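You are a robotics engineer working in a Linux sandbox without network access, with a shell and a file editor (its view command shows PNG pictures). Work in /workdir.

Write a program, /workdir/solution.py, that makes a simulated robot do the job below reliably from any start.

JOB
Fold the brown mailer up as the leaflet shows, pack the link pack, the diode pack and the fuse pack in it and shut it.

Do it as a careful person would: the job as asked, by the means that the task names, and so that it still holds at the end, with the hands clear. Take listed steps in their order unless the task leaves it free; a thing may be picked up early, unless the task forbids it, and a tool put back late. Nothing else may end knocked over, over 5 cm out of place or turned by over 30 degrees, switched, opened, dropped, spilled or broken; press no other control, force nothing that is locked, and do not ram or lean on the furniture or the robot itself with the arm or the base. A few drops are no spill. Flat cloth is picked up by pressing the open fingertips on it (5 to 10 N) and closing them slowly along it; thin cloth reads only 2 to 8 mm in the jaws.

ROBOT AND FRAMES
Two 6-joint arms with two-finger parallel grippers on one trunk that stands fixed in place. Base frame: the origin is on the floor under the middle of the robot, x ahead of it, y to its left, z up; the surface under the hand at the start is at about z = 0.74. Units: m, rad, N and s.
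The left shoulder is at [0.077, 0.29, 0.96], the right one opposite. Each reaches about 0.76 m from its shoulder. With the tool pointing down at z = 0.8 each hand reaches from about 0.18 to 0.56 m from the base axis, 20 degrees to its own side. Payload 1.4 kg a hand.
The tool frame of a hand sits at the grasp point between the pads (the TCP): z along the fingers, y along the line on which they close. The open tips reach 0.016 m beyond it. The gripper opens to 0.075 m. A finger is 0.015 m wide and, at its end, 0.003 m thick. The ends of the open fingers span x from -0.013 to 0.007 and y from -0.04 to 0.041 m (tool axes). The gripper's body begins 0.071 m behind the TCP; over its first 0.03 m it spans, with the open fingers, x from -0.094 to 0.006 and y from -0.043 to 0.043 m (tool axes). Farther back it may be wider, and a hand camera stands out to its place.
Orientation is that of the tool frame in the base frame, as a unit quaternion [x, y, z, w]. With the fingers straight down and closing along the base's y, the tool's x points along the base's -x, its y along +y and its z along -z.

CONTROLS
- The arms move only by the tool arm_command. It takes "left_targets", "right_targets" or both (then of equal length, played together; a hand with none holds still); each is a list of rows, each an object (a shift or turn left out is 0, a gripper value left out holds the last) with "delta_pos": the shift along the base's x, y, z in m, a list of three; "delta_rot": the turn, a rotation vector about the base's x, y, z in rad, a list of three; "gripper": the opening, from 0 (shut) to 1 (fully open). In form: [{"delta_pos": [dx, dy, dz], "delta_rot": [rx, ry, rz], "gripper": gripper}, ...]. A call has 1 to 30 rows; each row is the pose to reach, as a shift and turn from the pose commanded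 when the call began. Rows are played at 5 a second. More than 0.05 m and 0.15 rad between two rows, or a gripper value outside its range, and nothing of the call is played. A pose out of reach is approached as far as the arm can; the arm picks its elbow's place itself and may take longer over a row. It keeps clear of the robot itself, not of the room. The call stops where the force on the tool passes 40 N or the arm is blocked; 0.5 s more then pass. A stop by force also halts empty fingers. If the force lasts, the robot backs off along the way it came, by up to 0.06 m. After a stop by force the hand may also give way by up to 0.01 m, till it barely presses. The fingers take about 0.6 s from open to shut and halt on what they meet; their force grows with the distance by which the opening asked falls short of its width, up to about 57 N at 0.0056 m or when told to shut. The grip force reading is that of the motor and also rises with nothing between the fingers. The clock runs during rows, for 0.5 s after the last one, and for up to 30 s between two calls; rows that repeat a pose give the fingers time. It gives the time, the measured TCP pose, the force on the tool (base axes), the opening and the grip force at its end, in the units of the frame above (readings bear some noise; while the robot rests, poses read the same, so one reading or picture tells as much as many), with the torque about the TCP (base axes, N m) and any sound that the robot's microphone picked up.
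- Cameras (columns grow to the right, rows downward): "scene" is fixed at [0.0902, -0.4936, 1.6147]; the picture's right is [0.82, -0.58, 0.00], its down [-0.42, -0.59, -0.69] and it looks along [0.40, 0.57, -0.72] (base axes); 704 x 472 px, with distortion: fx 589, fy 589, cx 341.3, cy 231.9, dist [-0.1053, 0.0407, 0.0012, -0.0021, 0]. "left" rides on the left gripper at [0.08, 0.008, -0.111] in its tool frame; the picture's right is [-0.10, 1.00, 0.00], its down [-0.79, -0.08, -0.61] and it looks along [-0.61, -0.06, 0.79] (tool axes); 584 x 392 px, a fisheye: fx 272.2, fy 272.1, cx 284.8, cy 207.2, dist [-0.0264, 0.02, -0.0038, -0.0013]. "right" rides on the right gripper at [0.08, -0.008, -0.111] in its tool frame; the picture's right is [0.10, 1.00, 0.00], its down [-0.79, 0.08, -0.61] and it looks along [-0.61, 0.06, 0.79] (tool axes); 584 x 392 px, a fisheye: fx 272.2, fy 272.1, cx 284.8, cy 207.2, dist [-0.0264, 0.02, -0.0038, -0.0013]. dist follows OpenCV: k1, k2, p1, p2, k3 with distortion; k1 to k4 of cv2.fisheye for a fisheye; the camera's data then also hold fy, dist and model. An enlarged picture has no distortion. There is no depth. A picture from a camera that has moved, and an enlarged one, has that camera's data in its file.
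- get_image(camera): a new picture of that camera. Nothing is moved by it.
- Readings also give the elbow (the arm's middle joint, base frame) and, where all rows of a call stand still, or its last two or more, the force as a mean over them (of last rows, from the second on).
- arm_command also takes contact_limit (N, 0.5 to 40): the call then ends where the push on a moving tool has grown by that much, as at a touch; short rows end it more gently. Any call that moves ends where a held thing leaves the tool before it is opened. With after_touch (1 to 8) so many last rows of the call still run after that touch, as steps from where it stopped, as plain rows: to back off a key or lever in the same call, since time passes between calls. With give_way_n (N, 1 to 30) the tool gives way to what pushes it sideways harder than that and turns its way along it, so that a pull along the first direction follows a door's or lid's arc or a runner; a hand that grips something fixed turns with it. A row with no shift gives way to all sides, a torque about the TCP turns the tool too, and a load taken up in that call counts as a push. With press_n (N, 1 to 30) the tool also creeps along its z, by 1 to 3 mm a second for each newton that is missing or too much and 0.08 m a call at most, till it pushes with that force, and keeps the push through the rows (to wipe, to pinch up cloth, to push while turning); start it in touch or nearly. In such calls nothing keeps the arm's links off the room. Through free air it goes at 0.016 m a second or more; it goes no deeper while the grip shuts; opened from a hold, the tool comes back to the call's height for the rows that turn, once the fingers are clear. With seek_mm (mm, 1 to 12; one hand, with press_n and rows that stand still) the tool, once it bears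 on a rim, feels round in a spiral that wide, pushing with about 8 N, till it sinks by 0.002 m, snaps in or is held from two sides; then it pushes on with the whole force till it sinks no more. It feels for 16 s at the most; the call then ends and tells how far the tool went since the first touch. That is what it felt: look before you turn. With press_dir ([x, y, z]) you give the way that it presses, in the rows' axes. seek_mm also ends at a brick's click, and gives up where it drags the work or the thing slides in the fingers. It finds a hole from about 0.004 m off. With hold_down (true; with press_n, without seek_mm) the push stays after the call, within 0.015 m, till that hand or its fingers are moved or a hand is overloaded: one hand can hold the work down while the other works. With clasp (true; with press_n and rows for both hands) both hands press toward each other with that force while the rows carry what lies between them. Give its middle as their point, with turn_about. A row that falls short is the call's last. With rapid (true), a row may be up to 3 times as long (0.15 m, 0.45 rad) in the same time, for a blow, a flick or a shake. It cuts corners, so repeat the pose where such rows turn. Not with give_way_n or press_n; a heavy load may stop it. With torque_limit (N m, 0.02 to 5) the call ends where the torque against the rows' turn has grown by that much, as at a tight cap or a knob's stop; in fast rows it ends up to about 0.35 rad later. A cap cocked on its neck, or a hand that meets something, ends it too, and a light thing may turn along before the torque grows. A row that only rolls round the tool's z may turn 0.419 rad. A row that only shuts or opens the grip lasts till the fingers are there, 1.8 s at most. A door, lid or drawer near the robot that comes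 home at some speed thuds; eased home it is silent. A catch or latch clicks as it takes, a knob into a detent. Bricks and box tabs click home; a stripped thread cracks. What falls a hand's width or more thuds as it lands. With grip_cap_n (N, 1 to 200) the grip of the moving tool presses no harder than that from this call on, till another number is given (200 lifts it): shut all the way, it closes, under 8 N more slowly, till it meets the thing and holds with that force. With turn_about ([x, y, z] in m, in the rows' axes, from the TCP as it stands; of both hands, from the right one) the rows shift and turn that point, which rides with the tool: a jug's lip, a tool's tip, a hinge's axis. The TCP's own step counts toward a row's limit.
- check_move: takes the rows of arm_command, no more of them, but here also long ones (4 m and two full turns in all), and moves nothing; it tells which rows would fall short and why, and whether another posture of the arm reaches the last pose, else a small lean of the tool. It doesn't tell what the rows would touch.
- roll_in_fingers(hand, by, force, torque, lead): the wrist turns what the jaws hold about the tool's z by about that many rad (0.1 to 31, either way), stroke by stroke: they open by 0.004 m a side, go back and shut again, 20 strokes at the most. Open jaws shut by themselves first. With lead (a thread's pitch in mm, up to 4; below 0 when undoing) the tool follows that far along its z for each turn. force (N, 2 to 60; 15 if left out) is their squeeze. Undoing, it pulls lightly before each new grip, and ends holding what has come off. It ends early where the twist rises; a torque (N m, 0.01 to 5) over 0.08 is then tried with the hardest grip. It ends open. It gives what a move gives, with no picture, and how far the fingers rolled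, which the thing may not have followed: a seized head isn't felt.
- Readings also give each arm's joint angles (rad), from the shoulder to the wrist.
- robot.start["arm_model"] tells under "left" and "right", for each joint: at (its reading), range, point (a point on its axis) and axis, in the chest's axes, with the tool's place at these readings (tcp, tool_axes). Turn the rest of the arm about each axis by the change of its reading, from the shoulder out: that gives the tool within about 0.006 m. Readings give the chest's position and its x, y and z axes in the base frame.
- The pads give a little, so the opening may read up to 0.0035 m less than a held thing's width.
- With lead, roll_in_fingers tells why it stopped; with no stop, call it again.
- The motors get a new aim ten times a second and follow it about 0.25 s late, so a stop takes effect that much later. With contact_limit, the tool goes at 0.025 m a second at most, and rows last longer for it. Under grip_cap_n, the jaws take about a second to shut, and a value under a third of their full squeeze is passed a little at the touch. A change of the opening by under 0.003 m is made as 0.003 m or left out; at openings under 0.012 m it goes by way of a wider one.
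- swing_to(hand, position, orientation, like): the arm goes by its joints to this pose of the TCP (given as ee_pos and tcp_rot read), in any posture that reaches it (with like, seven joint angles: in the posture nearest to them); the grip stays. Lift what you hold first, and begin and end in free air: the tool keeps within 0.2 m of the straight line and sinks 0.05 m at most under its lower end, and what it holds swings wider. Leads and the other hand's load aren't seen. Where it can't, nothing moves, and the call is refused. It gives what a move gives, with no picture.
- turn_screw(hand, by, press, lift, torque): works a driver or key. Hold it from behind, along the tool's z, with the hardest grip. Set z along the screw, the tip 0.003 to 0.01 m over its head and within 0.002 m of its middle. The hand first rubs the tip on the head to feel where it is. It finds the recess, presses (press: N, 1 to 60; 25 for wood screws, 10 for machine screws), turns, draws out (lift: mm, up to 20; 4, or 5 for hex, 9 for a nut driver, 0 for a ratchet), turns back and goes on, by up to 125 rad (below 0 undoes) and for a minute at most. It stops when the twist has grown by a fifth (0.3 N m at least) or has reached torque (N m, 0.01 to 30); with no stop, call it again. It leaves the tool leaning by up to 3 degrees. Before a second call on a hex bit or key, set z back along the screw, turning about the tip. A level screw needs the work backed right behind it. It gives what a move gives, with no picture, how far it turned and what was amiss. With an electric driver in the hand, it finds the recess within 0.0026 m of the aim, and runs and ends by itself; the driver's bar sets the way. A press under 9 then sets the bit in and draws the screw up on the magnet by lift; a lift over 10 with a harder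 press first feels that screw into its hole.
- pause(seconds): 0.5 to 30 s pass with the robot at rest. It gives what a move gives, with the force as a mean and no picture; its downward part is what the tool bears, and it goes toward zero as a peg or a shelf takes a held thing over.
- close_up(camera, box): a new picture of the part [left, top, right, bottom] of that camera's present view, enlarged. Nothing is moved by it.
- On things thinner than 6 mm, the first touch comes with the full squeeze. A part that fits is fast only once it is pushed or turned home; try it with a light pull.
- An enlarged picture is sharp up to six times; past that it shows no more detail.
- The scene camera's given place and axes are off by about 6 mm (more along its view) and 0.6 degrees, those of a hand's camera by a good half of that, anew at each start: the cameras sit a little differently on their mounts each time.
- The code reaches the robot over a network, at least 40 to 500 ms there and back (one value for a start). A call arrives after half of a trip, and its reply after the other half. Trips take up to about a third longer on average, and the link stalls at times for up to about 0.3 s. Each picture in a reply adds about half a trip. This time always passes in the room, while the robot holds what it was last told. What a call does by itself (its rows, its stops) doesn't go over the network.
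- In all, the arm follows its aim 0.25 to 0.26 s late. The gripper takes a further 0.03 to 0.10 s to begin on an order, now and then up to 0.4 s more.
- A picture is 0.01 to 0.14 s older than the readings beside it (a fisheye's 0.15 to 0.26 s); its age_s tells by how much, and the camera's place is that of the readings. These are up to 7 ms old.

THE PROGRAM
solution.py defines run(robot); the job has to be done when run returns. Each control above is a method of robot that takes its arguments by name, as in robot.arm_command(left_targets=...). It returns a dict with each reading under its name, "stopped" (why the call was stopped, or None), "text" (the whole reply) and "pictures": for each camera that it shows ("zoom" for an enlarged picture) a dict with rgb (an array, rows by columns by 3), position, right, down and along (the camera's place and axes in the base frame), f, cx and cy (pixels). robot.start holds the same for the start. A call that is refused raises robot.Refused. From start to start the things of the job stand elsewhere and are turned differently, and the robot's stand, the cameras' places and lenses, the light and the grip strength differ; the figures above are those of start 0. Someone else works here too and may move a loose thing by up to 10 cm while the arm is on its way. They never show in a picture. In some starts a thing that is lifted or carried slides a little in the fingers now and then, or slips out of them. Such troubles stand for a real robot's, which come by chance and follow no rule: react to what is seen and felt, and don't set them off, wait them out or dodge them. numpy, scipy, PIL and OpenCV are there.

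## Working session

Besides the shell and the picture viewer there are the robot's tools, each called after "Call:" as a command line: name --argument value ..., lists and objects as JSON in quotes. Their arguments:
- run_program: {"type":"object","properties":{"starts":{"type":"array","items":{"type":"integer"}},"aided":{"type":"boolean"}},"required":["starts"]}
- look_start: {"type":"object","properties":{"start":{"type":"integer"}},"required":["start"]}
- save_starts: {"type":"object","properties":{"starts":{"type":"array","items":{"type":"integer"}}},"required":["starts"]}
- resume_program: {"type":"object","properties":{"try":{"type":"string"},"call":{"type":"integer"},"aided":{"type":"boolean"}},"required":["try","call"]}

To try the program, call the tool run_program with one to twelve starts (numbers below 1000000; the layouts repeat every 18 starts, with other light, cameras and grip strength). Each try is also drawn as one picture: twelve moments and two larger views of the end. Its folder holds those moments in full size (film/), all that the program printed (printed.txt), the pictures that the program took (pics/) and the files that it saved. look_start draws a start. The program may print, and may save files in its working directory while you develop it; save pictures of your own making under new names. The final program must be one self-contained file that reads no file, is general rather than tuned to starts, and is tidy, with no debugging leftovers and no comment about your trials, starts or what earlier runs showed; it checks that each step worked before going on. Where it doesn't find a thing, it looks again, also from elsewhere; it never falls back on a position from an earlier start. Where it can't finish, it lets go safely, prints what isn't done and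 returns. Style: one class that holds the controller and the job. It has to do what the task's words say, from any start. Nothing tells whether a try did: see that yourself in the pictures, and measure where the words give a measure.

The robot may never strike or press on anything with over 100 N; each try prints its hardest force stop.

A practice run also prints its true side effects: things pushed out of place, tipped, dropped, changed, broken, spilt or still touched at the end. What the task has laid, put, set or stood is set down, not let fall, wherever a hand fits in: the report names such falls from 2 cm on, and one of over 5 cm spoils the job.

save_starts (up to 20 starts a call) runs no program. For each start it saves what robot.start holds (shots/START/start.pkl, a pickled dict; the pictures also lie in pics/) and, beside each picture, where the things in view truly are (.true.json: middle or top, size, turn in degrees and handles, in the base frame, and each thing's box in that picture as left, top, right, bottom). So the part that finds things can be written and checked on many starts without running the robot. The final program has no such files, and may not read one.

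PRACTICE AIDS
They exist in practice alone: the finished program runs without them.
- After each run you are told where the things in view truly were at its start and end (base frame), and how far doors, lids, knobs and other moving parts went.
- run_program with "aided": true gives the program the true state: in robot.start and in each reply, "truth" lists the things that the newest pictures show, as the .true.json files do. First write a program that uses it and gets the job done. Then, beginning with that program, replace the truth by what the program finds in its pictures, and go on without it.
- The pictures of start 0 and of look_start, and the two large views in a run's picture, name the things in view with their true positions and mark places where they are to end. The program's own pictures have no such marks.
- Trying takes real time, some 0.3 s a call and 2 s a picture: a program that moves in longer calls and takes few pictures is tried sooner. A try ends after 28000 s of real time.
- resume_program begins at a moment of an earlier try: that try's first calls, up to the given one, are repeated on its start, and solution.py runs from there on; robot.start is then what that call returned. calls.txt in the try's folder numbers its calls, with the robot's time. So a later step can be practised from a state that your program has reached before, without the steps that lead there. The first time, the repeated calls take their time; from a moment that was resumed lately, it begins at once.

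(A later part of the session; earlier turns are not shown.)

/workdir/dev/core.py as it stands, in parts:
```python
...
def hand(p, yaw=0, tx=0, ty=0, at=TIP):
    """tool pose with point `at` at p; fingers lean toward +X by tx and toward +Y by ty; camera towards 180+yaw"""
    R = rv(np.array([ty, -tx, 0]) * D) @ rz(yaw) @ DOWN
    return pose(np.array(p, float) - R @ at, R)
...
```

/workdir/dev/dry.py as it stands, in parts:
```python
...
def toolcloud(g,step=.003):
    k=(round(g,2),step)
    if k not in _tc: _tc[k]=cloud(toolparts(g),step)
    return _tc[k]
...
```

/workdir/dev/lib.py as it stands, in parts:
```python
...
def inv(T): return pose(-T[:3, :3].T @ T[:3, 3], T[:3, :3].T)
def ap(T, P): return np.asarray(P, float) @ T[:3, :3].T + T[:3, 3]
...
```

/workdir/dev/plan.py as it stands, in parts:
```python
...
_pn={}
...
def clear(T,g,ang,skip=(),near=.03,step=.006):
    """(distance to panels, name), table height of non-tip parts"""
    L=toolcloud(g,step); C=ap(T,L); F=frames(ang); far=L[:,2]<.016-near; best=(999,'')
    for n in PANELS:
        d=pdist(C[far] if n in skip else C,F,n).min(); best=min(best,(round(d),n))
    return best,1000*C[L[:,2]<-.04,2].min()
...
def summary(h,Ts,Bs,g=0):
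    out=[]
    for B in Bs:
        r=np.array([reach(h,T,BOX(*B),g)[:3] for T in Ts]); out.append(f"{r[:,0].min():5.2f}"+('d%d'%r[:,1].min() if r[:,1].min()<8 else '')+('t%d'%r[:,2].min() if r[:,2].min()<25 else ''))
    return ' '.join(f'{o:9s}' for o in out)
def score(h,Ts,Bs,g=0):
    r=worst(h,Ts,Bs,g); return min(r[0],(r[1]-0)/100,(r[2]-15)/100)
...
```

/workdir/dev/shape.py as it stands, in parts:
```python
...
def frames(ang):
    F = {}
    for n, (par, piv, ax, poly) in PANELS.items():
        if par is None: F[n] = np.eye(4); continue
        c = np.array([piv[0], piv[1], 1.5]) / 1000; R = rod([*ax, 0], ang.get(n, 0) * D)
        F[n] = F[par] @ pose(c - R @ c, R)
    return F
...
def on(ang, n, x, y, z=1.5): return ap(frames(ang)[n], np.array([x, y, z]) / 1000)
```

```bash
cd /workdir; cat dev/dry.py dev/plan.py; ls runs; ls runs/032*; ls pics | head -50
```

```text
"""offline helpers: fake robot, clearance, viewer"""
import sys,json,os
exec(open('/workdir/dev/lib.py').read()); exec(open('/workdir/dev/core.py').read()); exec(open('/workdir/dev/shape.py').read())
from scipy.spatial import ConvexHull
def boxpts(x0,x1,y0,y1,z0,z1): return np.array([(x,y,z) for x in(x0,x1) for y in(y0,y1) for z in(z0,z1)])
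def cyl(a,b,r):
    a=np.array(a,float);b=np.array(b,float);d=(b-a)/np.linalg.norm(b-a);u=np.cross(d,[.3,.5,.81]);u/=np.linalg.norm(u);v=np.cross(d,u)
    c=np.array([r*(np.cos(t)*u+np.sin(t)*v) for t in np.arange(10)*np.pi/5]); return np.vstack([a+c,b+c])
def toolparts(g):
    w=.0375*g; out=[]
    for sg in(1,-1):
        lv=[(.016,-.005,.003),(-.01,-.027,.007),(-.035,-.05,.018),(-.052,-.085,.026),(-.066,-.094,.026)]
        for a,b in zip(lv,lv[1:]):
            out.append(np.array([(x,sg*(w+y),z) for z,x0,t in(a,b) for x in(x0,.007) for y in(0,t)]))
    out+=[boxpts(-.094,.007,-.043,.043,-.087,-.066),boxpts(-.091,-.072,-.015,.015,-.107,-.087),cyl([-.044,0,-.087],[-.044,0,-.2],.0285),cyl([-.02,0,-.121],[.08,0,-.121],.005),boxpts(.073,.101,-.016,.016,-.135,-.107)]
    return out
def armparts(h,q,g):
    T,P,A=fk(h,q,True); sg=1 if h=='left' else -1; o=A[4]*sg
    up=rod(A[2],-np.arctan2(.06,.245)*-1)@(P[3]-P[2]); up/=np.linalg.norm(up)
    return [ap(T,p) for p in toolparts(g)]+[cyl(P[4]-.008*o,P[4]+.057*o,.034),cyl(P[3]-.035*A[3],P[3]+.035*A[3],.035),cyl(P[3],P[3]-.25*up,.033),cyl(P[2]-.04*A[2],P[2]+.04*A[2],.04),cyl(P[1],P[2],.035)]
def cloud(parts,step=.008):
    out=[]
    for p in parts:
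        for tri in p[ConvexHull(p).simplices]:
            n=int(max(np.linalg.norm(tri-np.roll(tri,1,0),axis=1))/step)+1
            w=np.array([(i,j,n-i-j) for i in range(n+1) for j in range(n+1-i)])/n; out.append(w@tri)
    out=np.vstack(out); return out[np.unique(np.round(out/(step*.6)).astype(int),axis=0,return_index=True)[1]]
from scipy.spatial import cKDTree
_tc={}
def toolcloud(g,step=.003):
    k=(round(g,2),step)
    if k not in _tc: _tc[k]=cloud(toolparts(g),step)
    return _tc[k]
def armcloud(h,q,g):
    parts=armparts(h,q,g)[-5:]; c=[]
    for p in parts:
        for t in np.linspace(0,1,max(2,int(np.linalg.norm(p[0]-p[10])/.02))): c.append(p[:10]*(1-t)+p[10:]*t)
        c.append([p[:10].mean(0),p[10:].mean(0)])
    return np.vstack([ap(fk(h,q),toolcloud(g,.012))]+c)
def gap(ql,qr,gl=0,gr=0): return cKDTree(armcloud('left',ql,gl)).query(armcloud('right',qr,gr))[0].min()
def paneldist(T,g,ang):
    """distance tool(T in box frame) to each panel surface, mm"""
    C=ap(T,toolcloud(g)); F=frames(ang); out={}
    for n in PANELS:
        X=ap(inv(F[n]),C); poly=corners(n)[:,:2]; e=np.roll(poly,-1,0)-poly; nr=np.c_[e[:,1],-e[:,0]]/np.linalg.norm(e,axis=1)[:,None]
        nr*=np.sign(((poly-poly.mean(0))*nr).sum(1))[:,None]
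        d=(X[:,:2]@nr.T-(poly*nr).sum(1)).max(1); dz=np.abs(X[:,2]-.0015)-.0015
        out[n]=1000*(np.hypot(np.maximum(d,0),np.maximum(dz,0))+np.minimum(np.maximum(d,dz),0)).min()
    return out
_pn={}
for n in PANELS:
    poly=corners(n)[:,:2]; e=np.roll(poly,-1,0)-poly; nr=np.c_[e[:,1],-e[:,0]]/np.linalg.norm(e,axis=1)[:,None]
    nr*=np.sign(((poly-poly.mean(0))*nr).sum(1))[:,None]; _pn[n]=(nr,(poly*nr).sum(1))
def pdist(C,F,n):
    X=ap(inv(F[n]),C); nr,c=_pn[n]; d=(X[:,:2]@nr.T-c).max(1); dz=np.abs(X[:,2]-.0015)-.0015
    return 1000*(np.hypot(np.maximum(d,0),np.maximum(dz,0))+np.minimum(np.maximum(d,dz),0))
def render(B,ang,arms,views=((180,25),(-90,15),(180,89)),size=420,half=.2,ctr=(0,0,.08),label=''):
    solids=[]
    F=frames(ang)
    for n in PANELS: solids.append((ap(F[n],np.vstack([corners(n,0),corners(n,3)])),(200,150,90)))
    for h,(q,g) in arms.items():
        for p in armparts(h,q,g)[:-2]: solids.append((ap(inv(B),p),(90,110,200) if h=='left' else (200,90,90)))
    ims=[]
    for az,el in views:
        d=-np.array([np.cos(el*D)*np.cos(az*D),np.cos(el*D)*np.sin(az*D),np.sin(el*D)]); r=np.cross(d,[0,0,1]);r/=np.linalg.norm(r);dn=np.cross(d,r)
        im=np.full((size,size,3),235,np.uint8); zb=np.full((size,size),9.); k=size/2/half
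        for p,col in solids:
            H=ConvexHull(p); X=(p-ctr)@np.c_[r,dn,d]; uv=X[:,:2]*k+size/2
            for sim,eq in zip(H.simplices,H.equations):
                c=eq[:3]@d
                if c>-1e-3: continue
                t=uv[sim]; x0,y0=np.clip(np.floor(t.min(0)).astype(int),0,size); x1,y1=np.clip(np.ceil(t.max(0)).astype(int)+1,0,size)
                if x1<=x0 or y1<=y0: continue
                m=np.zeros((y1-y0,x1-x0),np.uint8); cv2.fillConvexPoly(m,np.round((t-[x0,y0])*16).astype(np.int32),1,shift=4)
                yy,xx=np.mgrid[y0:y1,x0:x1]; z=np.clip(X[sim[0],2]-((xx-t[0,0])*(eq[:3]@r)+(yy-t[0,1])*(eq[:3]@dn))/k/c,X[sim,2].min(),X[sim,2].max())
                w=(m>0)&(z<zb[y0:y1,x0:x1]); zb[y0:y1,x0:x1][w]=z[w]; im[y0:y1,x0:x1][w]=np.array(col)*(.7+.3*(eq[:3]@[-.5,.3,.81]))
        e=(np.abs(cv2.Laplacian(zb,cv2.CV_64F))>.004); im[e]=im[e]//2
        cv2.putText(im,label,(4,14),0,.45,(0,0,0)); ims.append(im)
    return np.hstack(ims)
class Refused(Exception): pass
class Fake:
    Refused=Refused
    def __init__(s,n,truth=None):
        s.start=pickle.load(open(f'/workdir/shots/{n}/start.pkl','rb')); T={}
        for c in['scene','left','right']:
            for t in json.load(open(f'/workdir/shots/{n}/pics/000_{c}.true.json'))['things']: T[t['name']]=t
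        s.truth=list(T.values()); s.start['truth']=s.truth; s.q={h:np.delete(s.start[h+'_joint angles'],2) for h in HANDS}; s.c={h:fk(h,s.q[h]) for h in HANDS}; s.qc=dict(s.q); s.g={h:1 for h in HANDS}; s.t=0; s.warned=-9
    def reply(s):
        r=dict(stopped=None,text='',t=round(s.t,1),truth=s.truth,pictures={})
        for h in HANDS:
            T=fk(h,s.q[h]); r.update({h+'_ee_pos':T[:3,3].tolist(),h+'_tcp_rot':Rot.from_matrix(T[:3,:3]).as_quat().tolist(),h+'_joint angles':np.insert(s.q[h],2,0).tolist(),h+'_grip_width':s.g[h]*.075,h+'_contact_force':[0,0,0],h+'_wrist_torque':[0,0,0],h+'_finger_force':0})
        return r
    def goto(s,h,T):
        s.qc[h],e=ik(h,T,s.qc[h]); s.q[h]=np.clip(s.q[h],s.qc[h]+BIAS-DEAD,s.qc[h]+BIAS+DEAD)
        if e>-.02: print('  !! unreachable',h,s.qc[h])
        c=np.vstack(armparts(h,s.qc[h],s.g[h])[:-2]); d=np.maximum(c[:,0]-.16,c[:,2]-.87).min()
        if d<.005 and s.t-s.warned>2: s.warned=s.t; print(f'  !! deck {h} {d*1000:.0f} t={s.t:.1f}')
    def check(s):
        g=gap(s.q['left'],s.q['right'],s.g['left'],s.g['right'])
        if g<.02: print(f'  !! arm gap {g*1000:.0f} t={s.t:.1f}')
    def watch(s,c,aims):
        N=len(next(iter(aims.values()))); worst=(9,0)
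        for i in sorted({*range(N-1,-1,-3)}):
            a={h:aims[h][i] if h in aims else (c.qa[h],c.grip[h]) for h in HANDS}; worst=min(worst,(gap(a['left'][0],a['right'][0],a['left'][1],a['right'][1]),i))
            for h in aims:
                z=np.vstack(armparts(h,*a[h])[4:-2])[8*4:,2].min()-.74
                if a[h][0][2]>2.7: print(f'  !! elbow {h} {a[h][0][2]:.2f} call {c.n+1} row {i}')
                if z<.012: print(f'  !! table {h} {z*1000:.0f} call {c.n+1} row {i}')
        ang=getattr(c,'ang',None)
        if ang is not None:
            F=frames(ang)
            for h in HANDS:
                q,g=aims[h][-1] if h in aims else (c.qa[h],c.grip[h]); T=fk(h,q); L=toolcloud(g,.006); P=armparts(h,q,g)[-5:-2]
                C=ap(inv(c.B),np.vstack([ap(T,L[L[:,2]<-.016]),cloud(P,.012)])); d={n:pdist(C,F,n).min() for n in PANELS if n not in getattr(c,'held',())}
                d={n:round(v) for n,v in d.items() if v<6}
                if d: print(f'  .. near {h} call {c.n+1}',d)
        if worst[0]<.033: print(f'  !! aimed gap {worst[0]*1000:.0f} call {c.n+1} row {worst[1]}/{N}')
    def swing_to(s,hand,position,orientation,like=None):
        s.c[hand]=pose(position,Rot.from_quat(orientation).as_matrix()); s.qc[hand]=np.delete(like,2); s.goto(hand,s.c[hand]); s.t+=2; s.check(); return s.reply()
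    def arm_command(s,left_targets=None,right_targets=None,**kw):
        rows={h:x for h,x in zip(HANDS,(left_targets,right_targets)) if x}; c0=dict(s.c); N=len(next(iter(rows.values())))
        for i in range(N):
            for h in rows:
                r=rows[h][i]; T=pose(c0[h][:3,3]+r['delta_pos'],rv(r['delta_rot'])@c0[h][:3,:3])
                assert np.linalg.norm(T[:3,3]-s.c[h][:3,3])<=.05 and np.linalg.norm(log(T[:3,:3]@s.c[h][:3,:3].T))<=.15
                s.c[h]=T; s.goto(h,T); s.g[h]=r.get('gripper',s.g[h])
            s.t+=.2
            if i%4==3 or i==N-1: s.check()
        s.t+=.8; return s.reply()
    def pause(s,seconds): s.t+=seconds; return s.reply()
    def get_image(s,camera): r=s.reply(); r['pictures']={camera:s.start['pictures'][camera]}; return r
    def close_up(s,camera,box): r=s.reply(); r['pictures']={'zoom':s.start['pictures'][camera]}; return r
if __name__=='__main__':
    os.makedirs('/tmp/dry',exist_ok=True); os.chdir('/tmp/dry')
    ns={}; exec(open('/workdir/solution.py').read(),ns); f=Fake(int(sys.argv[1]))
    if len(sys.argv)<3: ns['Core'].tell=lambda *a,**k:None
    st=ns.get('STATE')
    if st: f.q={h:np.delete(st['r'][h+'_joint angles'],2) for h in HANDS}; f.qc=dict(st['qc']); f.c=dict(st['cmd']); f.g=dict(st['grip']); f.truth=list(st['truth'].values()); f.start=dict(f.reply(),pictures=f.start['pictures'])
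    ns['run'](f); print('dry ok, t=',round(f.t))
src=open('/workdir/dev/dry.py').read(); exec(src[:src.index("if __name__")])
import itertools
_pn={}
for n in PANELS:
    poly=corners(n)[:,:2]; e=np.roll(poly,-1,0)-poly; nr=np.c_[e[:,1],-e[:,0]]/np.linalg.norm(e,axis=1)[:,None]
    nr*=np.sign(((poly-poly.mean(0))*nr).sum(1))[:,None]; _pn[n]=(nr,(poly*nr).sum(1))
def pdist(C,F,n):
    X=ap(inv(F[n]),C); nr,c=_pn[n]; d=(X[:,:2]@nr.T-c).max(1); dz=np.abs(X[:,2]-.0015)-.0015
    return 1000*(np.hypot(np.maximum(d,0),np.maximum(dz,0))+np.minimum(np.maximum(d,dz),0))
def BOX(x,y,yaw=0): return pose([x,y,.74],rz(yaw))
def reach(h,T,B,g=0):
    """joint margin (rad), deck margin (mm), arm-to-table (mm), q"""
    q,e=ik(h,B@T); m=min(-e,2.75-q[2]+.1); c=np.vstack(armparts(h,q,g)[:-2])
    return m,1000*np.maximum(c[:,0]-.165,c[:,2]-.875).min(),1000*(c[-68:,2].min()-.74),q
def clear(T,g,ang,skip=(),near=.03,step=.006):
    """(distance to panels, name), table height of non-tip parts"""
    L=toolcloud(g,step); C=ap(T,L); F=frames(ang); far=L[:,2]<.016-near; best=(999,'')
    for n in PANELS:
        d=pdist(C[far] if n in skip else C,F,n).min(); best=min(best,(round(d),n))
    return best,1000*C[L[:,2]<-.04,2].min()
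def face(F,x,y,ang,flip):
    """grip on a panel at flat point x,y (mm), fingers pointing along flat direction ang (deg); tip at that point"""
    z=np.array([np.cos(ang*D),np.sin(ang*D),0]); yy=np.array([0,0,flip]); R=np.c_[np.cross(yy,z),yy,z]
    return F@pose(np.array([x,y,1.5])/1000-R@TIP,R)
def worst(h,Ts,Bs,g=0):
    r=np.array([reach(h,T,BOX(*B),g)[:3] for T in Ts for B in Bs]); return r.min(0)
def summary(h,Ts,Bs,g=0):
    out=[]
    for B in Bs:
        r=np.array([reach(h,T,BOX(*B),g)[:3] for T in Ts]); out.append(f"{r[:,0].min():5.2f}"+('d%d'%r[:,1].min() if r[:,1].min()<8 else '')+('t%d'%r[:,2].min() if r[:,2].min()<25 else ''))
    return ' '.join(f'{o:9s}' for o in out)
def score(h,Ts,Bs,g=0):
    r=worst(h,Ts,Bs,g); return min(r[0],(r[1]-0)/100,(r[2]-15)/100)
def pinch(P,axis,rho,yaw,tx,ty,w,side):
    T=hand(P,yaw,tx,ty,at=np.array([.001,side*w/2,.016])); R=rod(axis,rho*D); return pose(P-R@P,R)@T
002_start0
003_start10
004_start10
005_start0
005_start4
006_start0
007_start0
008_start0
009_start0
010_start0
011_start0
012_start0
013_start0
014_start0
015_start0
016_start4
017_start4
018_start0
019_start4
020_start4
021_start4
022_start0
023_start0
024_start0
025_start0
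026_start0
027_start0
028_start0
029_start0
030_start0
031_start0
032_start0
calls.txt
end.pkl
end.png
film
film.png
over.pkl
over.png
pics
printed.txt
solution.py
states.pkl
text.txt
a.png
deck.png
lay.png
lay0.png
lay1.png
leaf.png
m.png
m2.png
out.png
scenes0.png
scenes1.png
scenes2.png
```

View /workdir/start0/pics/000_scene.png

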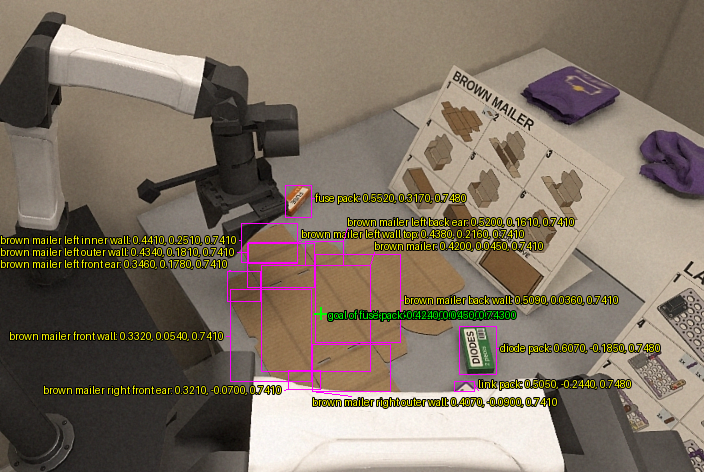

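View /workdir/pics/leaf.png

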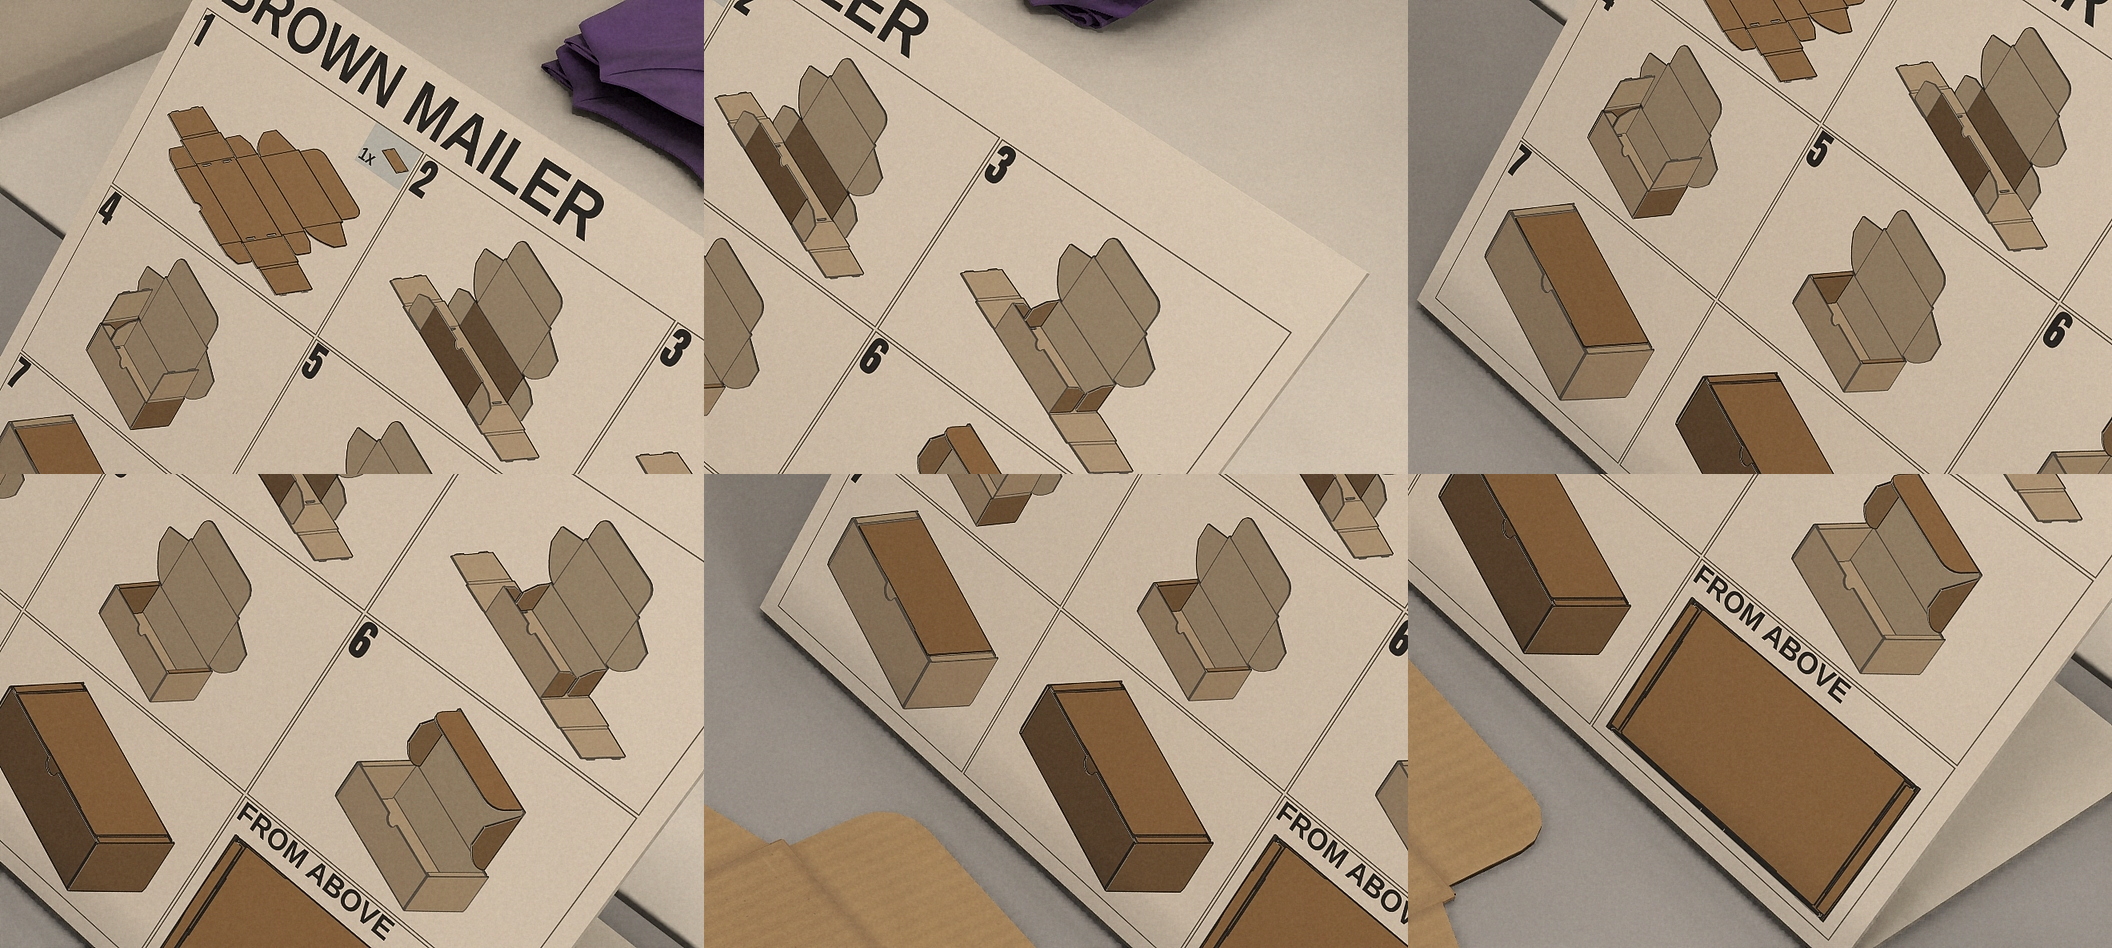

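View /workdir/runs/032_start0/film.png

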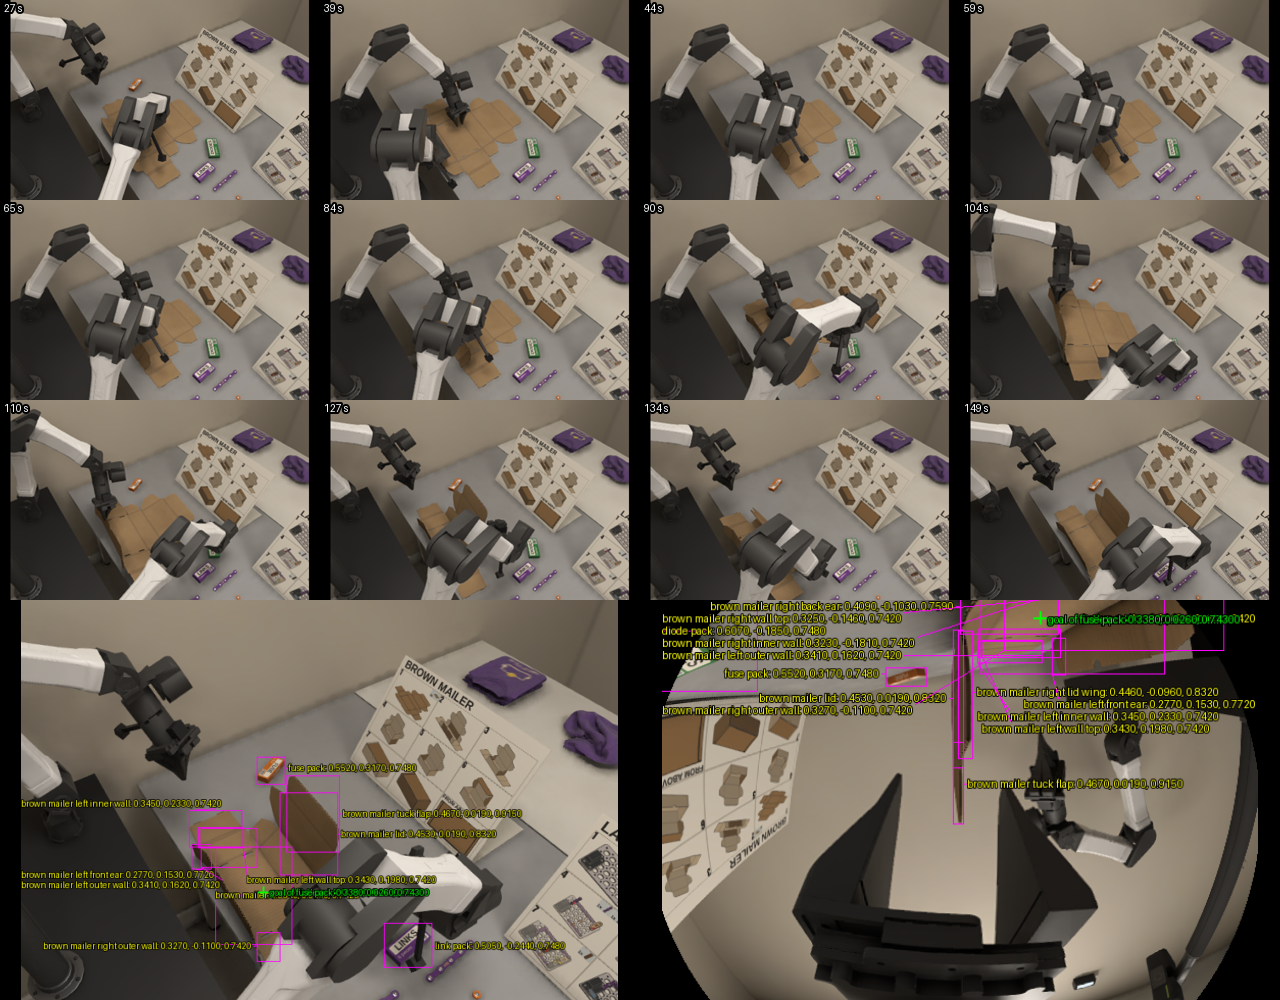

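```bash
cd /workdir; cat runs/031_start0/printed.txt | cut -c1-260; echo; cat runs/032_start0/printed.txt | cut -c1-260
```

```text
#15 hold l tip=[29.9 47.8 -4. ] e=[-10.1 2.8 -7. ] F=[0.5 -0.7 -22.4] w=21.8,0.0 box=[1 0],0,t0 fw=17
#16 at r tip=[-111.2 -60.9 14. ] e=[-3.2 -3. -2.9] F=[0.2 0.3 -0.1] w=43.8,0.0 box=[1 0],0,t0 fw=17
#17 p120 r tip=[-14.7 -54.4 42.6] e=[-4.4 0.6 -3. ] F=[1.5 -2.2 3.4] w=44.2,2.1 box=[1 0],0,t0 fw=120
#18 rest r tip=[-79.9 -57.4 38.2] e=[-2.7 -1.6 -2.9] F=[0.1 0.2 -0.1] w=43.8,0.0 box=[1 0],0,t0 fw=60
#19 again r tip=[-15.2 -55.4 41.9] e=[-4.9 -0.4 -3.6] F=[1.9 -1.5 2.5] w=44.2,1.2 box=[1 0],0,t0 fw=120
#20 held r tip=[-14.8 -55.2 42.1] e=[-4.5 -0.2 -3.5] F=[2.2 -0.8 0.7] w=44.2,1.4 box=[2 0],0,t0 fw=120
#21 rest r tip=[-79.3 -58.3 38. ] e=[-2.2 -2.5 -3. ] F=[0.1 0.1 0.7] w=43.8,0.2 box=[2 0],0,t0 fw=70
#25 p150 r tip=[1.8 -55. 29.8] e=[-6.8 -0. 2. ] F=[7. 1.3 -8.1] w=44.5,3.9 box=[2 0],0,t0 lfe=-18 fw=144 rfe=-18
#26 rest r tip=[-49.6 -56.5 57.2] e=[-0.5 0.2 2. ] F=[0.4 0.5 -0.6] w=43.8,0.2 box=[2 0],0,t0 lfe=-6 fw=81 rfe=-6
#27 again r tip=[4.8 -56.1 30.6] e=[-3.8 -1.1 2.8] F=[6.8 1.9 -8.9] w=44.5,3.2 box=[2 0],0,t0 lfe=-21 fw=145 rfe=-21
#28 held r tip=[6.5 -55.5 28.8] e=[-2. -0.5 1. ] F=[6.5 1.7 -8.5] w=44.5,3.1 box=[2 0],0,t0 lfe=-31 fw=148 rfe=-31
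#29 rest r tip=[-49.3 -56.7 56.7] e=[-0.2 -0. 1.6] F=[0.6 0.7 -1.1] w=43.8,0.1 box=[2 0],0,t0 lfe=-14 fw=88 rfe=-14
#33 grip l tip=[-60.7 63. 42.5] e=[-4.2 3. -3.5] F=[-0. 0. 0.1] w=2.6,56.8 box=[-2 0],0,t0 lfe=-14 fw=90 rfe=-14
#35 lifted l tip=[-41. 60.7 190.5] e=[1.1 0.7 -4.4] F=[0.4 0.5 3.5] w=2.6,56.7 box=[1 -3],0,t27 lfe=-14 fw=80 rfe=-14 bw=1
#37 round r tip=[155.1 -95.4 53.5] e=[0. 0.6 1.7] F=[0. 0. -0.2] w=69.8,0.1 box=[0 -3],0,t28 lfe=-14 fw=80 bw=1 lid=2
#38 grip r tip=[151.6 -95.6 50.1] e=[-3.5 0.4 -1.7] F=[0.1 0.1 -0.1] w=2.2,57.1 box=[-5 -3],1,t35 lfe=-14 fw=74 bw=9 lid=18 rlw=21
#40 down l tip=[-67.5 57.5 43.3] e=[-11. -2.5 -2.7] F=[1.6 -0.7 -4.2] w=2.6,56.0 r tip=[137.5 -106. 94.6] e=[-2. 4.6 8.3] F=[0.5 0.2 -2.4] w=2.2,57.1 box=[-14 -8],-2,t15 lfe=-14 fw=107 low=3 bw=8 lid=16 rlw=19
#43 hold l tip=[-15.4 -19.5 -2.8] e=[-3.4 0.5 -5.8] F=[0.2 0.1 -23.4] w=0.0,43.9 box=[-4 -16],1,t0 lfe=-14 fw=88 low=1 rfe=-14 bw=40 lid=4 rlw=24
#44 a65 r tip=[103.2 -108.8 111.1] e=[2.9 2. -0.7] F=[-0.8 -0.5 -0.2] w=2.2,57.1 box=[-4 -16],1,t0 lfe=-14 fw=88 low=1 rfe=-14 bw=62 lid=6 rlw=21
#45 a90 r tip=[66.8 -109.8 122.6] e=[6.2 1.5 2.5] F=[-3.5 -1.9 0.8] w=2.2,57.4 box=[-4 -16],1,t0 lfe=-14 fw=88 low=1 rfe=-14 bw=82 lid=1 rlw=16
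#46 a110 r tip=[49.2 -110. 122.9] e=[13.8 1.7 6.7] F=[-5.1 -2.9 -0.5] w=2.2,57.3 box=[-4 -16],1,t0 lfe=-14 fw=88 low=1 rfe=-14 bw=90 rlw=12 tf=-2
#47 a125 r tip=[44.9 -109.9 121.2] e=[25.8 2. 13. ] F=[-8.1 -5.1 -2.8] w=2.2,56.9 box=[-4 -16],1,t0 lfe=-14 fw=88 low=1 rfe=-14 bw=90 lid=5 rlw=9 tf=-14
#48 V r tip=[46.4 -111.3 120.1] e=[27.3 0.6 11.8] F=[-5.7 -3.5 -6.1] w=2.2,57.0 box=[-4 -17],1,t0 lfe=-14 fw=88 low=1 rfe=-14 bw=88 lid=7 rlw=8 tf=-14
#49 alone r tip=[43.1 -112.4 120.8] e=[24. -0.5 12.6] F=[-5. -3.2 -6.6] w=2.2,56.8 box=[2 -14],-3,t1 lfe=-14 fw=87 rfe=-14 bw=89 row=1 lid=8 rlw=3 tf=-1
#50 a137 r tip=[14.3 -112.1 117.7] e=[18.3 -0.1 20. ] F=[-1.5 1.1 -5.8] w=2.2,56.9 box=[-11 -20],4,t0 fw=87 rfe=-14 bw=102 row=1 lid=10 rlw=1 tf=-1
#51 a148 r tip=[-8. -109.9 106.6] e=[12.2 1.6 21.6] F=[0. 2.2 -9. ] w=2.2,56.6 box=[-11 -16],6,t0 fw=87 rfe=-14 bw=115 row=1 lid=8 rlw=-7 tf=-1
#52 more r tip=[-14.9 -110.5 102.5] e=[5.2 1. 17.5] F=[1.1 2.3 -12.1] w=2.2,56.6 box=[-12 -16],6,t0 fw=87 rfe=-14 bw=122 row=1 lid=1 rlw=-7 tf=-1
#54 back r tip=[60.8 -111.8 120.3] e=[2.7 0.2 1. ] F=[-1.5 -1.1 -0.6] w=2.2,57.0 box=[-16 -17],1,t1 lfe=-14 rfe=-14 bw=77 row=1 lid=5 rlw=4 tf=-1
#55 free r tip=[60.8 -172.6 132.5] e=[3.1 -3. -3.6] F=[-0.1 0. 0.9] w=37.1,0.0 box=[-23 -19],-4,t0 lfe=-14 rfe=-14 bw=64 lid=5 rlw=2 tf=-1

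#43 hold l tip=[-9.2 -13.6 -3.3] e=[-4.2 1.4 -6.3] F=[0.7 0.7 -22.4] w=0.0,44.2 box=[-5 -14],1,t0 lfe=-14 fw=88 low=1 rfe=-14 bw=40 lid=4 rlw=24
#44 a100 r tip=[67.8 -108.1 120.5] e=[12.9 3.5 2.2] F=[-5.2 -3.3 -4.2] w=2.2,57.2 box=[-5 -14],1,t0 lfe=-14 fw=88 low=1 rfe=-14 bw=81 lid=1 rlw=13
#45 V r tip=[67.4 -107.9 120.5] e=[12.5 3.6 2.2] F=[-5.4 -3.4 -4.8] w=2.2,56.9 box=[-5 -14],1,t0 lfe=-14 fw=88 low=1 rfe=-14 bw=81 lid=1 rlw=13
#46 alone r tip=[46. -110.8 112.1] e=[-8.9 0.7 -6.2] F=[-1.6 -1.1 -3.8] w=2.2,57.3 box=[-44 -5],-7,t0 lfe=-14 rfe=-14 bw=60 lid=14 rlw=5
#47 a110 2.6 r tip=[12.6 -113.4 107.2] e=[-5.1 -1.4 -6.3] F=[0.3 0.2 -3.5] w=2.2,56.6 box=[-63 -9],-3,t3 lfe=-14 bw=50 row=3 lid=54 rlw=-4
#48 a125 3.9 r tip=[0.4 -111.6 103.4] e=[2.5 0.2 -0.5] F=[-1.9 -1.5 -3.4] w=2.2,56.7 box=[-69 -13],-1,t2 rfe=-14 bw=50 row=2 lid=65 rlw=-8
#49 a138 5.1 r tip=[-8.1 -112.6 91. ] e=[5.9 -0.9 -2.8] F=[-1.5 -1.1 -5. ] w=2.2,56.9 box=[-91 -25],4,t0 rfe=-14 bw=39 row=1 lid=80 rlw=-6
#50 a150 6.1 r tip=[-15.1 -115.6 75.1] e=[6.3 -4.1 -8. ] F=[-1.1 0.2 -4.6] w=2.2,56.9 box=[-103 -24],2,t14 rfe=-14 bw=36 row=2 lid=96 rlw=-11
#51 a150 7.1 r tip=[-19.9 -117.8 69. ] e=[1.5 -6.2 -14.1] F=[-0.9 0.5 -4.3] w=2.2,56.7 box=[-106 -22],-1,t20 lfe=-14 rfe=-14 bw=36 row=2 lid=101 rlw=-13
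#53 held r tip=[-21.7 -117.9 67.3] e=[-0.3 -6.3 -15.8] F=[-0.8 0.1 -3.6] w=2.2,57.4 box=[-107 -22],-2,t23 lfe=-14 rfe=-14 bw=36 row=2 lid=102 rlw=-14
#55 back r tip=[73.3 -116.1 102.7] e=[0.6 -4.1 -15.7] F=[-0.6 -0.9 2.1] w=2.2,57.0 box=[-46 -17],-3,t4 lfe=-14 bw=35 row=1 lid=42 rlw=1
#56 free r tip=[77. -192.5 137.4] e=[2.5 -3.7 -3.3] F=[0. 0. 0.] w=52.8,0.0 box=[-46 -16],-3,t0 lfe=-14 lid=47 rlw=1
```

```bash
cd /workdir; cat > /tmp/s1.py <<'E'
exec(open('/workdir/dev/plan.py').read())
Bs=[(.33,.02),(.36,.02),(.36,.06),(.38,.04),(.36,.06,-10),(.36,.09,-15)]
at=np.array([.004,0,.016])
for a,Y in[(60,-80),(60,-50),(90,-40),(90,0),(120,-20),(120,20),(148,-20),(148,20)]:
    ang={'fw':88,'bw':a,'lid':3}; p=on(ang,'bw',56.5+50,Y,-5); res=[]
    for yaw in(-60,-30,0,15,30,45,60,90,120):
        for tx in(-50,-40,-30,-20,-10,0,10):
            for ty in(0,15,30,40,50,60):
                T=hand(p,yaw,tx,ty,at); sc=score('right',[T],[Bs[1],Bs[2]])
                if sc<.03: continue
                c,z=clear(T,0,ang,skip=('bw',),near=.012,step=.01)
                res.append((min(c[0],8)+min(z-15,0)+10*min(sc,.3),yaw,tx,ty,c,round(z),T))
    res.sort(key=lambda r:-r[0]); print(a,Y)
    for r in res[:4]: print('   ',r[1:6],summary('right',[r[6]],Bs))
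E
time python3 /tmp/s1.py
```

```text
60 -80
    (120, 10, 0, (0, 'bw'), 88)  0.71      0.66      0.56      0.55      0.60      0.48    
    (120, 10, 15, (0, 'bw'), 89)  0.64      0.60      0.67      0.61      0.85      0.84    
    (-60, -20, 40, (-1, 'bw'), 26)  0.55      0.34      0.31      0.18      0.59      0.38    
    (-60, -10, 15, (-1, 'bw'), 75)  0.61      0.44      0.35      0.26      0.44      0.29    
60 -50
    (120, 10, 0, (0, 'bw'), 88)  0.73      0.60      0.41      0.42      0.44      0.29    
    (120, 10, 15, (0, 'bw'), 89)  0.70      0.65      0.72      0.66      0.79      0.69    
    (-60, -10, 30, (-1, 'bw'), 51)  0.67      0.53      0.46      0.36      0.42      0.25    
    (-60, -10, 40, (-1, 'bw'), 32)  0.70      0.60      0.55      0.44      0.41      0.23    
90 -40
    (0, -20, 60, (7, 'bw'), 25)  0.43      0.38      0.37      0.23      0.47      0.53    
    (15, -20, 60, (7, 'bw'), 46)  0.43      0.38      0.36      0.22      0.47      0.54    
    (-60, -30, 40, (8, 'lid'), 25)  0.36      0.19      0.14     -0.00      0.51      0.33    
    (60, -30, 60, (8, 'bw'), 38)  0.37      0.14      0.12     -0.06      0.37      0.42    
90 0
    (-60, -30, 40, (8, 'lid'), 25)  0.36      0.14      0.07     -0.05      0.41      0.23    
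    (45, -20, 60, (4, 'rlw'), 54)  0.44      0.42      0.37      0.25      0.51      0.59    
    (90, -30, 50, (5, 'lid'), 38)  0.38      0.16      0.08     -0.03      0.43      0.52    
    (0, -10, 40, (1, 'lid'), 70)  0.64      0.45      0.35      0.27      0.61      0.66    
120 -20
    (-60, -20, 30, (10, 'lid'), 50)  0.62      0.53      0.45      0.36      0.35      0.17    
    (-60, -20, 40, (10, 'bw'), 33)  0.66      0.62      0.56      0.46      0.34      0.13    
    (-60, -10, 15, (8, 'lid'), 81)  0.48      0.52      0.44      0.42      0.26      0.10    
    (-60, -10, 30, (9, 'lid'), 58)  0.54      0.57      0.48      0.55      0.28      0.10    
120 20
    (-60, -20, 30, (10, 'lid'), 50)  0.52      0.45      0.34      0.26      0.27      0.10    
    (-60, -20, 40, (10, 'bw'), 33)  0.53      0.56      0.47      0.39      0.24      0.05    
    (-60, -10, 15, (8, 'lid'), 81)  0.40      0.44      0.33      0.29      0.19      0.05    
    (-60, -10, 30, (9, 'lid'), 58)  0.44      0.48      0.39      0.46      0.20      0.04    
148 -20
    (-60, -30, 30, (8, 'bw'), 21)  0.52      0.39      0.32      0.23      0.41      0.21    
    (-60, -20, 15, (13, 'lid'), 56)  0.52      0.47      0.36      0.30      0.30      0.14    
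    (-60, -20, 30, (9, 'bw'), 35)  0.59      0.63      0.53      0.49      0.32      0.13    
    (-60, -10, 0, (12, 'lid'), 80)  0.37      0.41      0.33      0.30      0.17      0.04    
148 20
    (-60, -20, 30, (9, 'bw'), 35)  0.49      0.53      0.44      0.40      0.23      0.06    
    (-60, -10, 15, (12, 'lid'), 67)  0.37      0.41      0.34      0.40      0.16      0.01    
    (-60, -10, 30, (10, 'bw'), 43)  0.41      0.45      0.36      0.43      0.16      0.00    
    (-60, 0, 30, (10, 'bw'), 47)  0.34      0.39      0.31      0.37      0.11     -0.04    
real	0m11.088s
user	0m10.967s
sys	0m0.103s
```

```bash
cd /workdir; cat >> dev/plan.py <<'E'
def through(T,g,ang,names,side=-1,near=.012,m=.006,step=.006):
    """clearance (mm) of the tool from the outer (side=-1) face of panels; negative = pokes through"""
    L=toolcloud(g,step); C=ap(T,L[L[:,2]<.016-near]); F=frames(ang); best=(99,'')
    for n in names:
        X=ap(inv(F[n]),C); nr,c=_pn[n]; d=(X[:,:2]@nr.T-c).max(1)<m
        if d.any(): best=min(best,(round(1000*((side*(X[d,2]-.0015)).min()-.0015)),n))
    return best
E
cat > /tmp/s1.py <<'E'
exec(open('/workdir/dev/plan.py').read())
Bs=[(.33,.02),(.36,.02),(.36,.06),(.38,.04),(.36,.06,-10),(.36,.09,-15)]
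at=np.array([.004,0,.016])
for a,Y in[(60,-80),(60,-50),(90,-60),(90,-40),(90,0),(120,-20),(120,20),(148,-20),(148,20)]:
    ang={'fw':88,'bw':a,'lid':3}; p=on(ang,'bw',56.5+50,Y,-5); res=[]
    for yaw in(-60,-30,0,15,30,45,60,90,120):
        for tx in(-50,-40,-30,-20,-10,0,10):
            for ty in(0,15,30,40,50,60):
                T=hand(p,yaw,tx,ty,at); sc=score('right',[T],[Bs[1],Bs[2]])
                if sc<.03: continue
                c=through(T,0,ang,('bw','lid','tuck','rlw','rbe','llw')); z=1000*ap(T,toolcloud(0,.012))[:,2].min()
                res.append((min(c[0],4)+min(z-15,0)+10*min(sc,.4),yaw,tx,ty,c,round(z),T))
    res.sort(key=lambda r:-r[0]); print(a,Y)
    for r in res[:4]: print('   ',r[1:6],summary('right',[r[6]],Bs))
E
time python3 /tmp/s1.py
```

```text
60 -80
    (0, -20, 60, (-5, 'rlw'), 15)  0.40      0.18      0.19      0.03      0.44      0.48    
    (0, -20, 50, (-8, 'rlw'), 30)  0.38      0.16      0.14     -0.00      0.56      0.62    
    (-30, -20, 50, (-2, 'rbe'), 8)  0.44      0.23      0.22      0.07      0.60      0.62    
    (0, -20, 40, (-11, 'rlw'), 39)  0.33      0.11      0.06     -0.06      0.45      0.60    
60 -50
    (0, -20, 60, (-5, 'rlw'), 15)  0.41      0.19      0.19      0.03      0.45      0.51    
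    (15, -20, 60, (-15, 'rlw'), 35)  0.41      0.19      0.19      0.04      0.46      0.51    
    (15, -20, 50, (-18, 'lid'), 41)  0.36      0.14      0.10     -0.03      0.49      0.64    
    (0, -10, 60, (-22, 'rlw'), 32)  0.48      0.48      0.50      0.37      0.56      0.64    
90 -60
    (45, -20, 60, (4, 'bw'), 50)  0.43      0.43      0.43      0.29      0.47      0.53    
    (30, -20, 60, (4, 'bw'), 51)  0.43      0.39      0.39      0.25      0.46      0.52    
    (-30, -20, 50, (4, 'bw'), 18)  0.61      0.40      0.38      0.25      0.60      0.64    
    (15, -20, 60, (5, 'bw'), 45)  0.43      0.37      0.37      0.23      0.46      0.52    
90 -40
    (45, -20, 60, (4, 'bw'), 50)  0.43      0.43      0.42      0.28      0.48      0.55    
    (30, -20, 60, (4, 'bw'), 51)  0.43      0.40      0.38      0.24      0.47      0.54    
    (15, -20, 60, (5, 'bw'), 45)  0.43      0.38      0.36      0.22      0.47      0.54    
    (15, -10, 60, (3, 'bw'), 51)  0.49      0.49      0.51      0.50      0.59      0.68    
90 0
    (90, -30, 50, (5, 'lid'), 38)  0.38      0.16      0.08     -0.03      0.43      0.52    
    (-60, -30, 40, (6, 'bw'), 25)  0.36      0.14      0.07     -0.05      0.41      0.23    
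    (-60, -30, 50, (5, 'lid'), 11)  0.43      0.21      0.16      0.04      0.41      0.15    
    (-60, -20, 30, (-4, 'lid'), 46)  0.52      0.32      0.22      0.14      0.35      0.18    
120 -20
    (-60, -20, 30, (10, 'bw'), 43)  0.62      0.53      0.45      0.36      0.35      0.17    
    (-60, -20, 40, (9, 'bw'), 33)  0.66      0.62      0.56      0.46      0.34      0.13    
    (-60, -10, 15, (9, 'bw'), 45)  0.48      0.52      0.44      0.42      0.26      0.10    
    (-60, -10, 30, (8, 'bw'), 43)  0.54      0.57      0.48      0.55      0.28      0.10    
120 20
    (-60, -20, 40, (9, 'bw'), 33)  0.53      0.56      0.47      0.39      0.24      0.05    
    (-30, -10, 30, (7, 'lid'), 45)  0.72      0.54      0.42      0.36      0.62      0.57    
    (-30, -10, 40, (7, 'bw'), 44)  0.84      0.67      0.57      0.50      0.70      0.54    
    (-30, -10, 50, (6, 'bw'), 26)  0.69      0.68      0.69      0.61      0.64      0.47    
148 -20
    (-60, -20, 30, (9, 'bw'), 28)  0.59      0.63      0.53      0.49      0.32      0.13    
    (-60, -20, 40, (6, 'bw'), 18)  0.63      0.67      0.55      0.59      0.30      0.09    
    (-60, -10, 15, (14, 'bw'), 31)  0.46      0.49      0.41      0.48      0.22      0.07    
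    (-60, -10, 30, (10, 'bw'), 29)  0.51      0.55      0.45      0.53      0.24      0.06    
148 20
    (-60, -20, 30, (9, 'bw'), 28)  0.49      0.53      0.44      0.40      0.23      0.06    
    (-60, -20, 40, (6, 'bw'), 18)  0.50      0.55      0.44      0.52      0.20      0.01    
    (-30, -20, 40, (10, 'bw'), 19)  0.72      0.54      0.44      0.36      0.69      0.54    
    (-30, -10, 30, (12, 'bw'), 30)  0.83      0.66      0.54      0.49      0.69      0.54    
real	0m14.268s
user	0m13.544s
sys	0m0.764s
```

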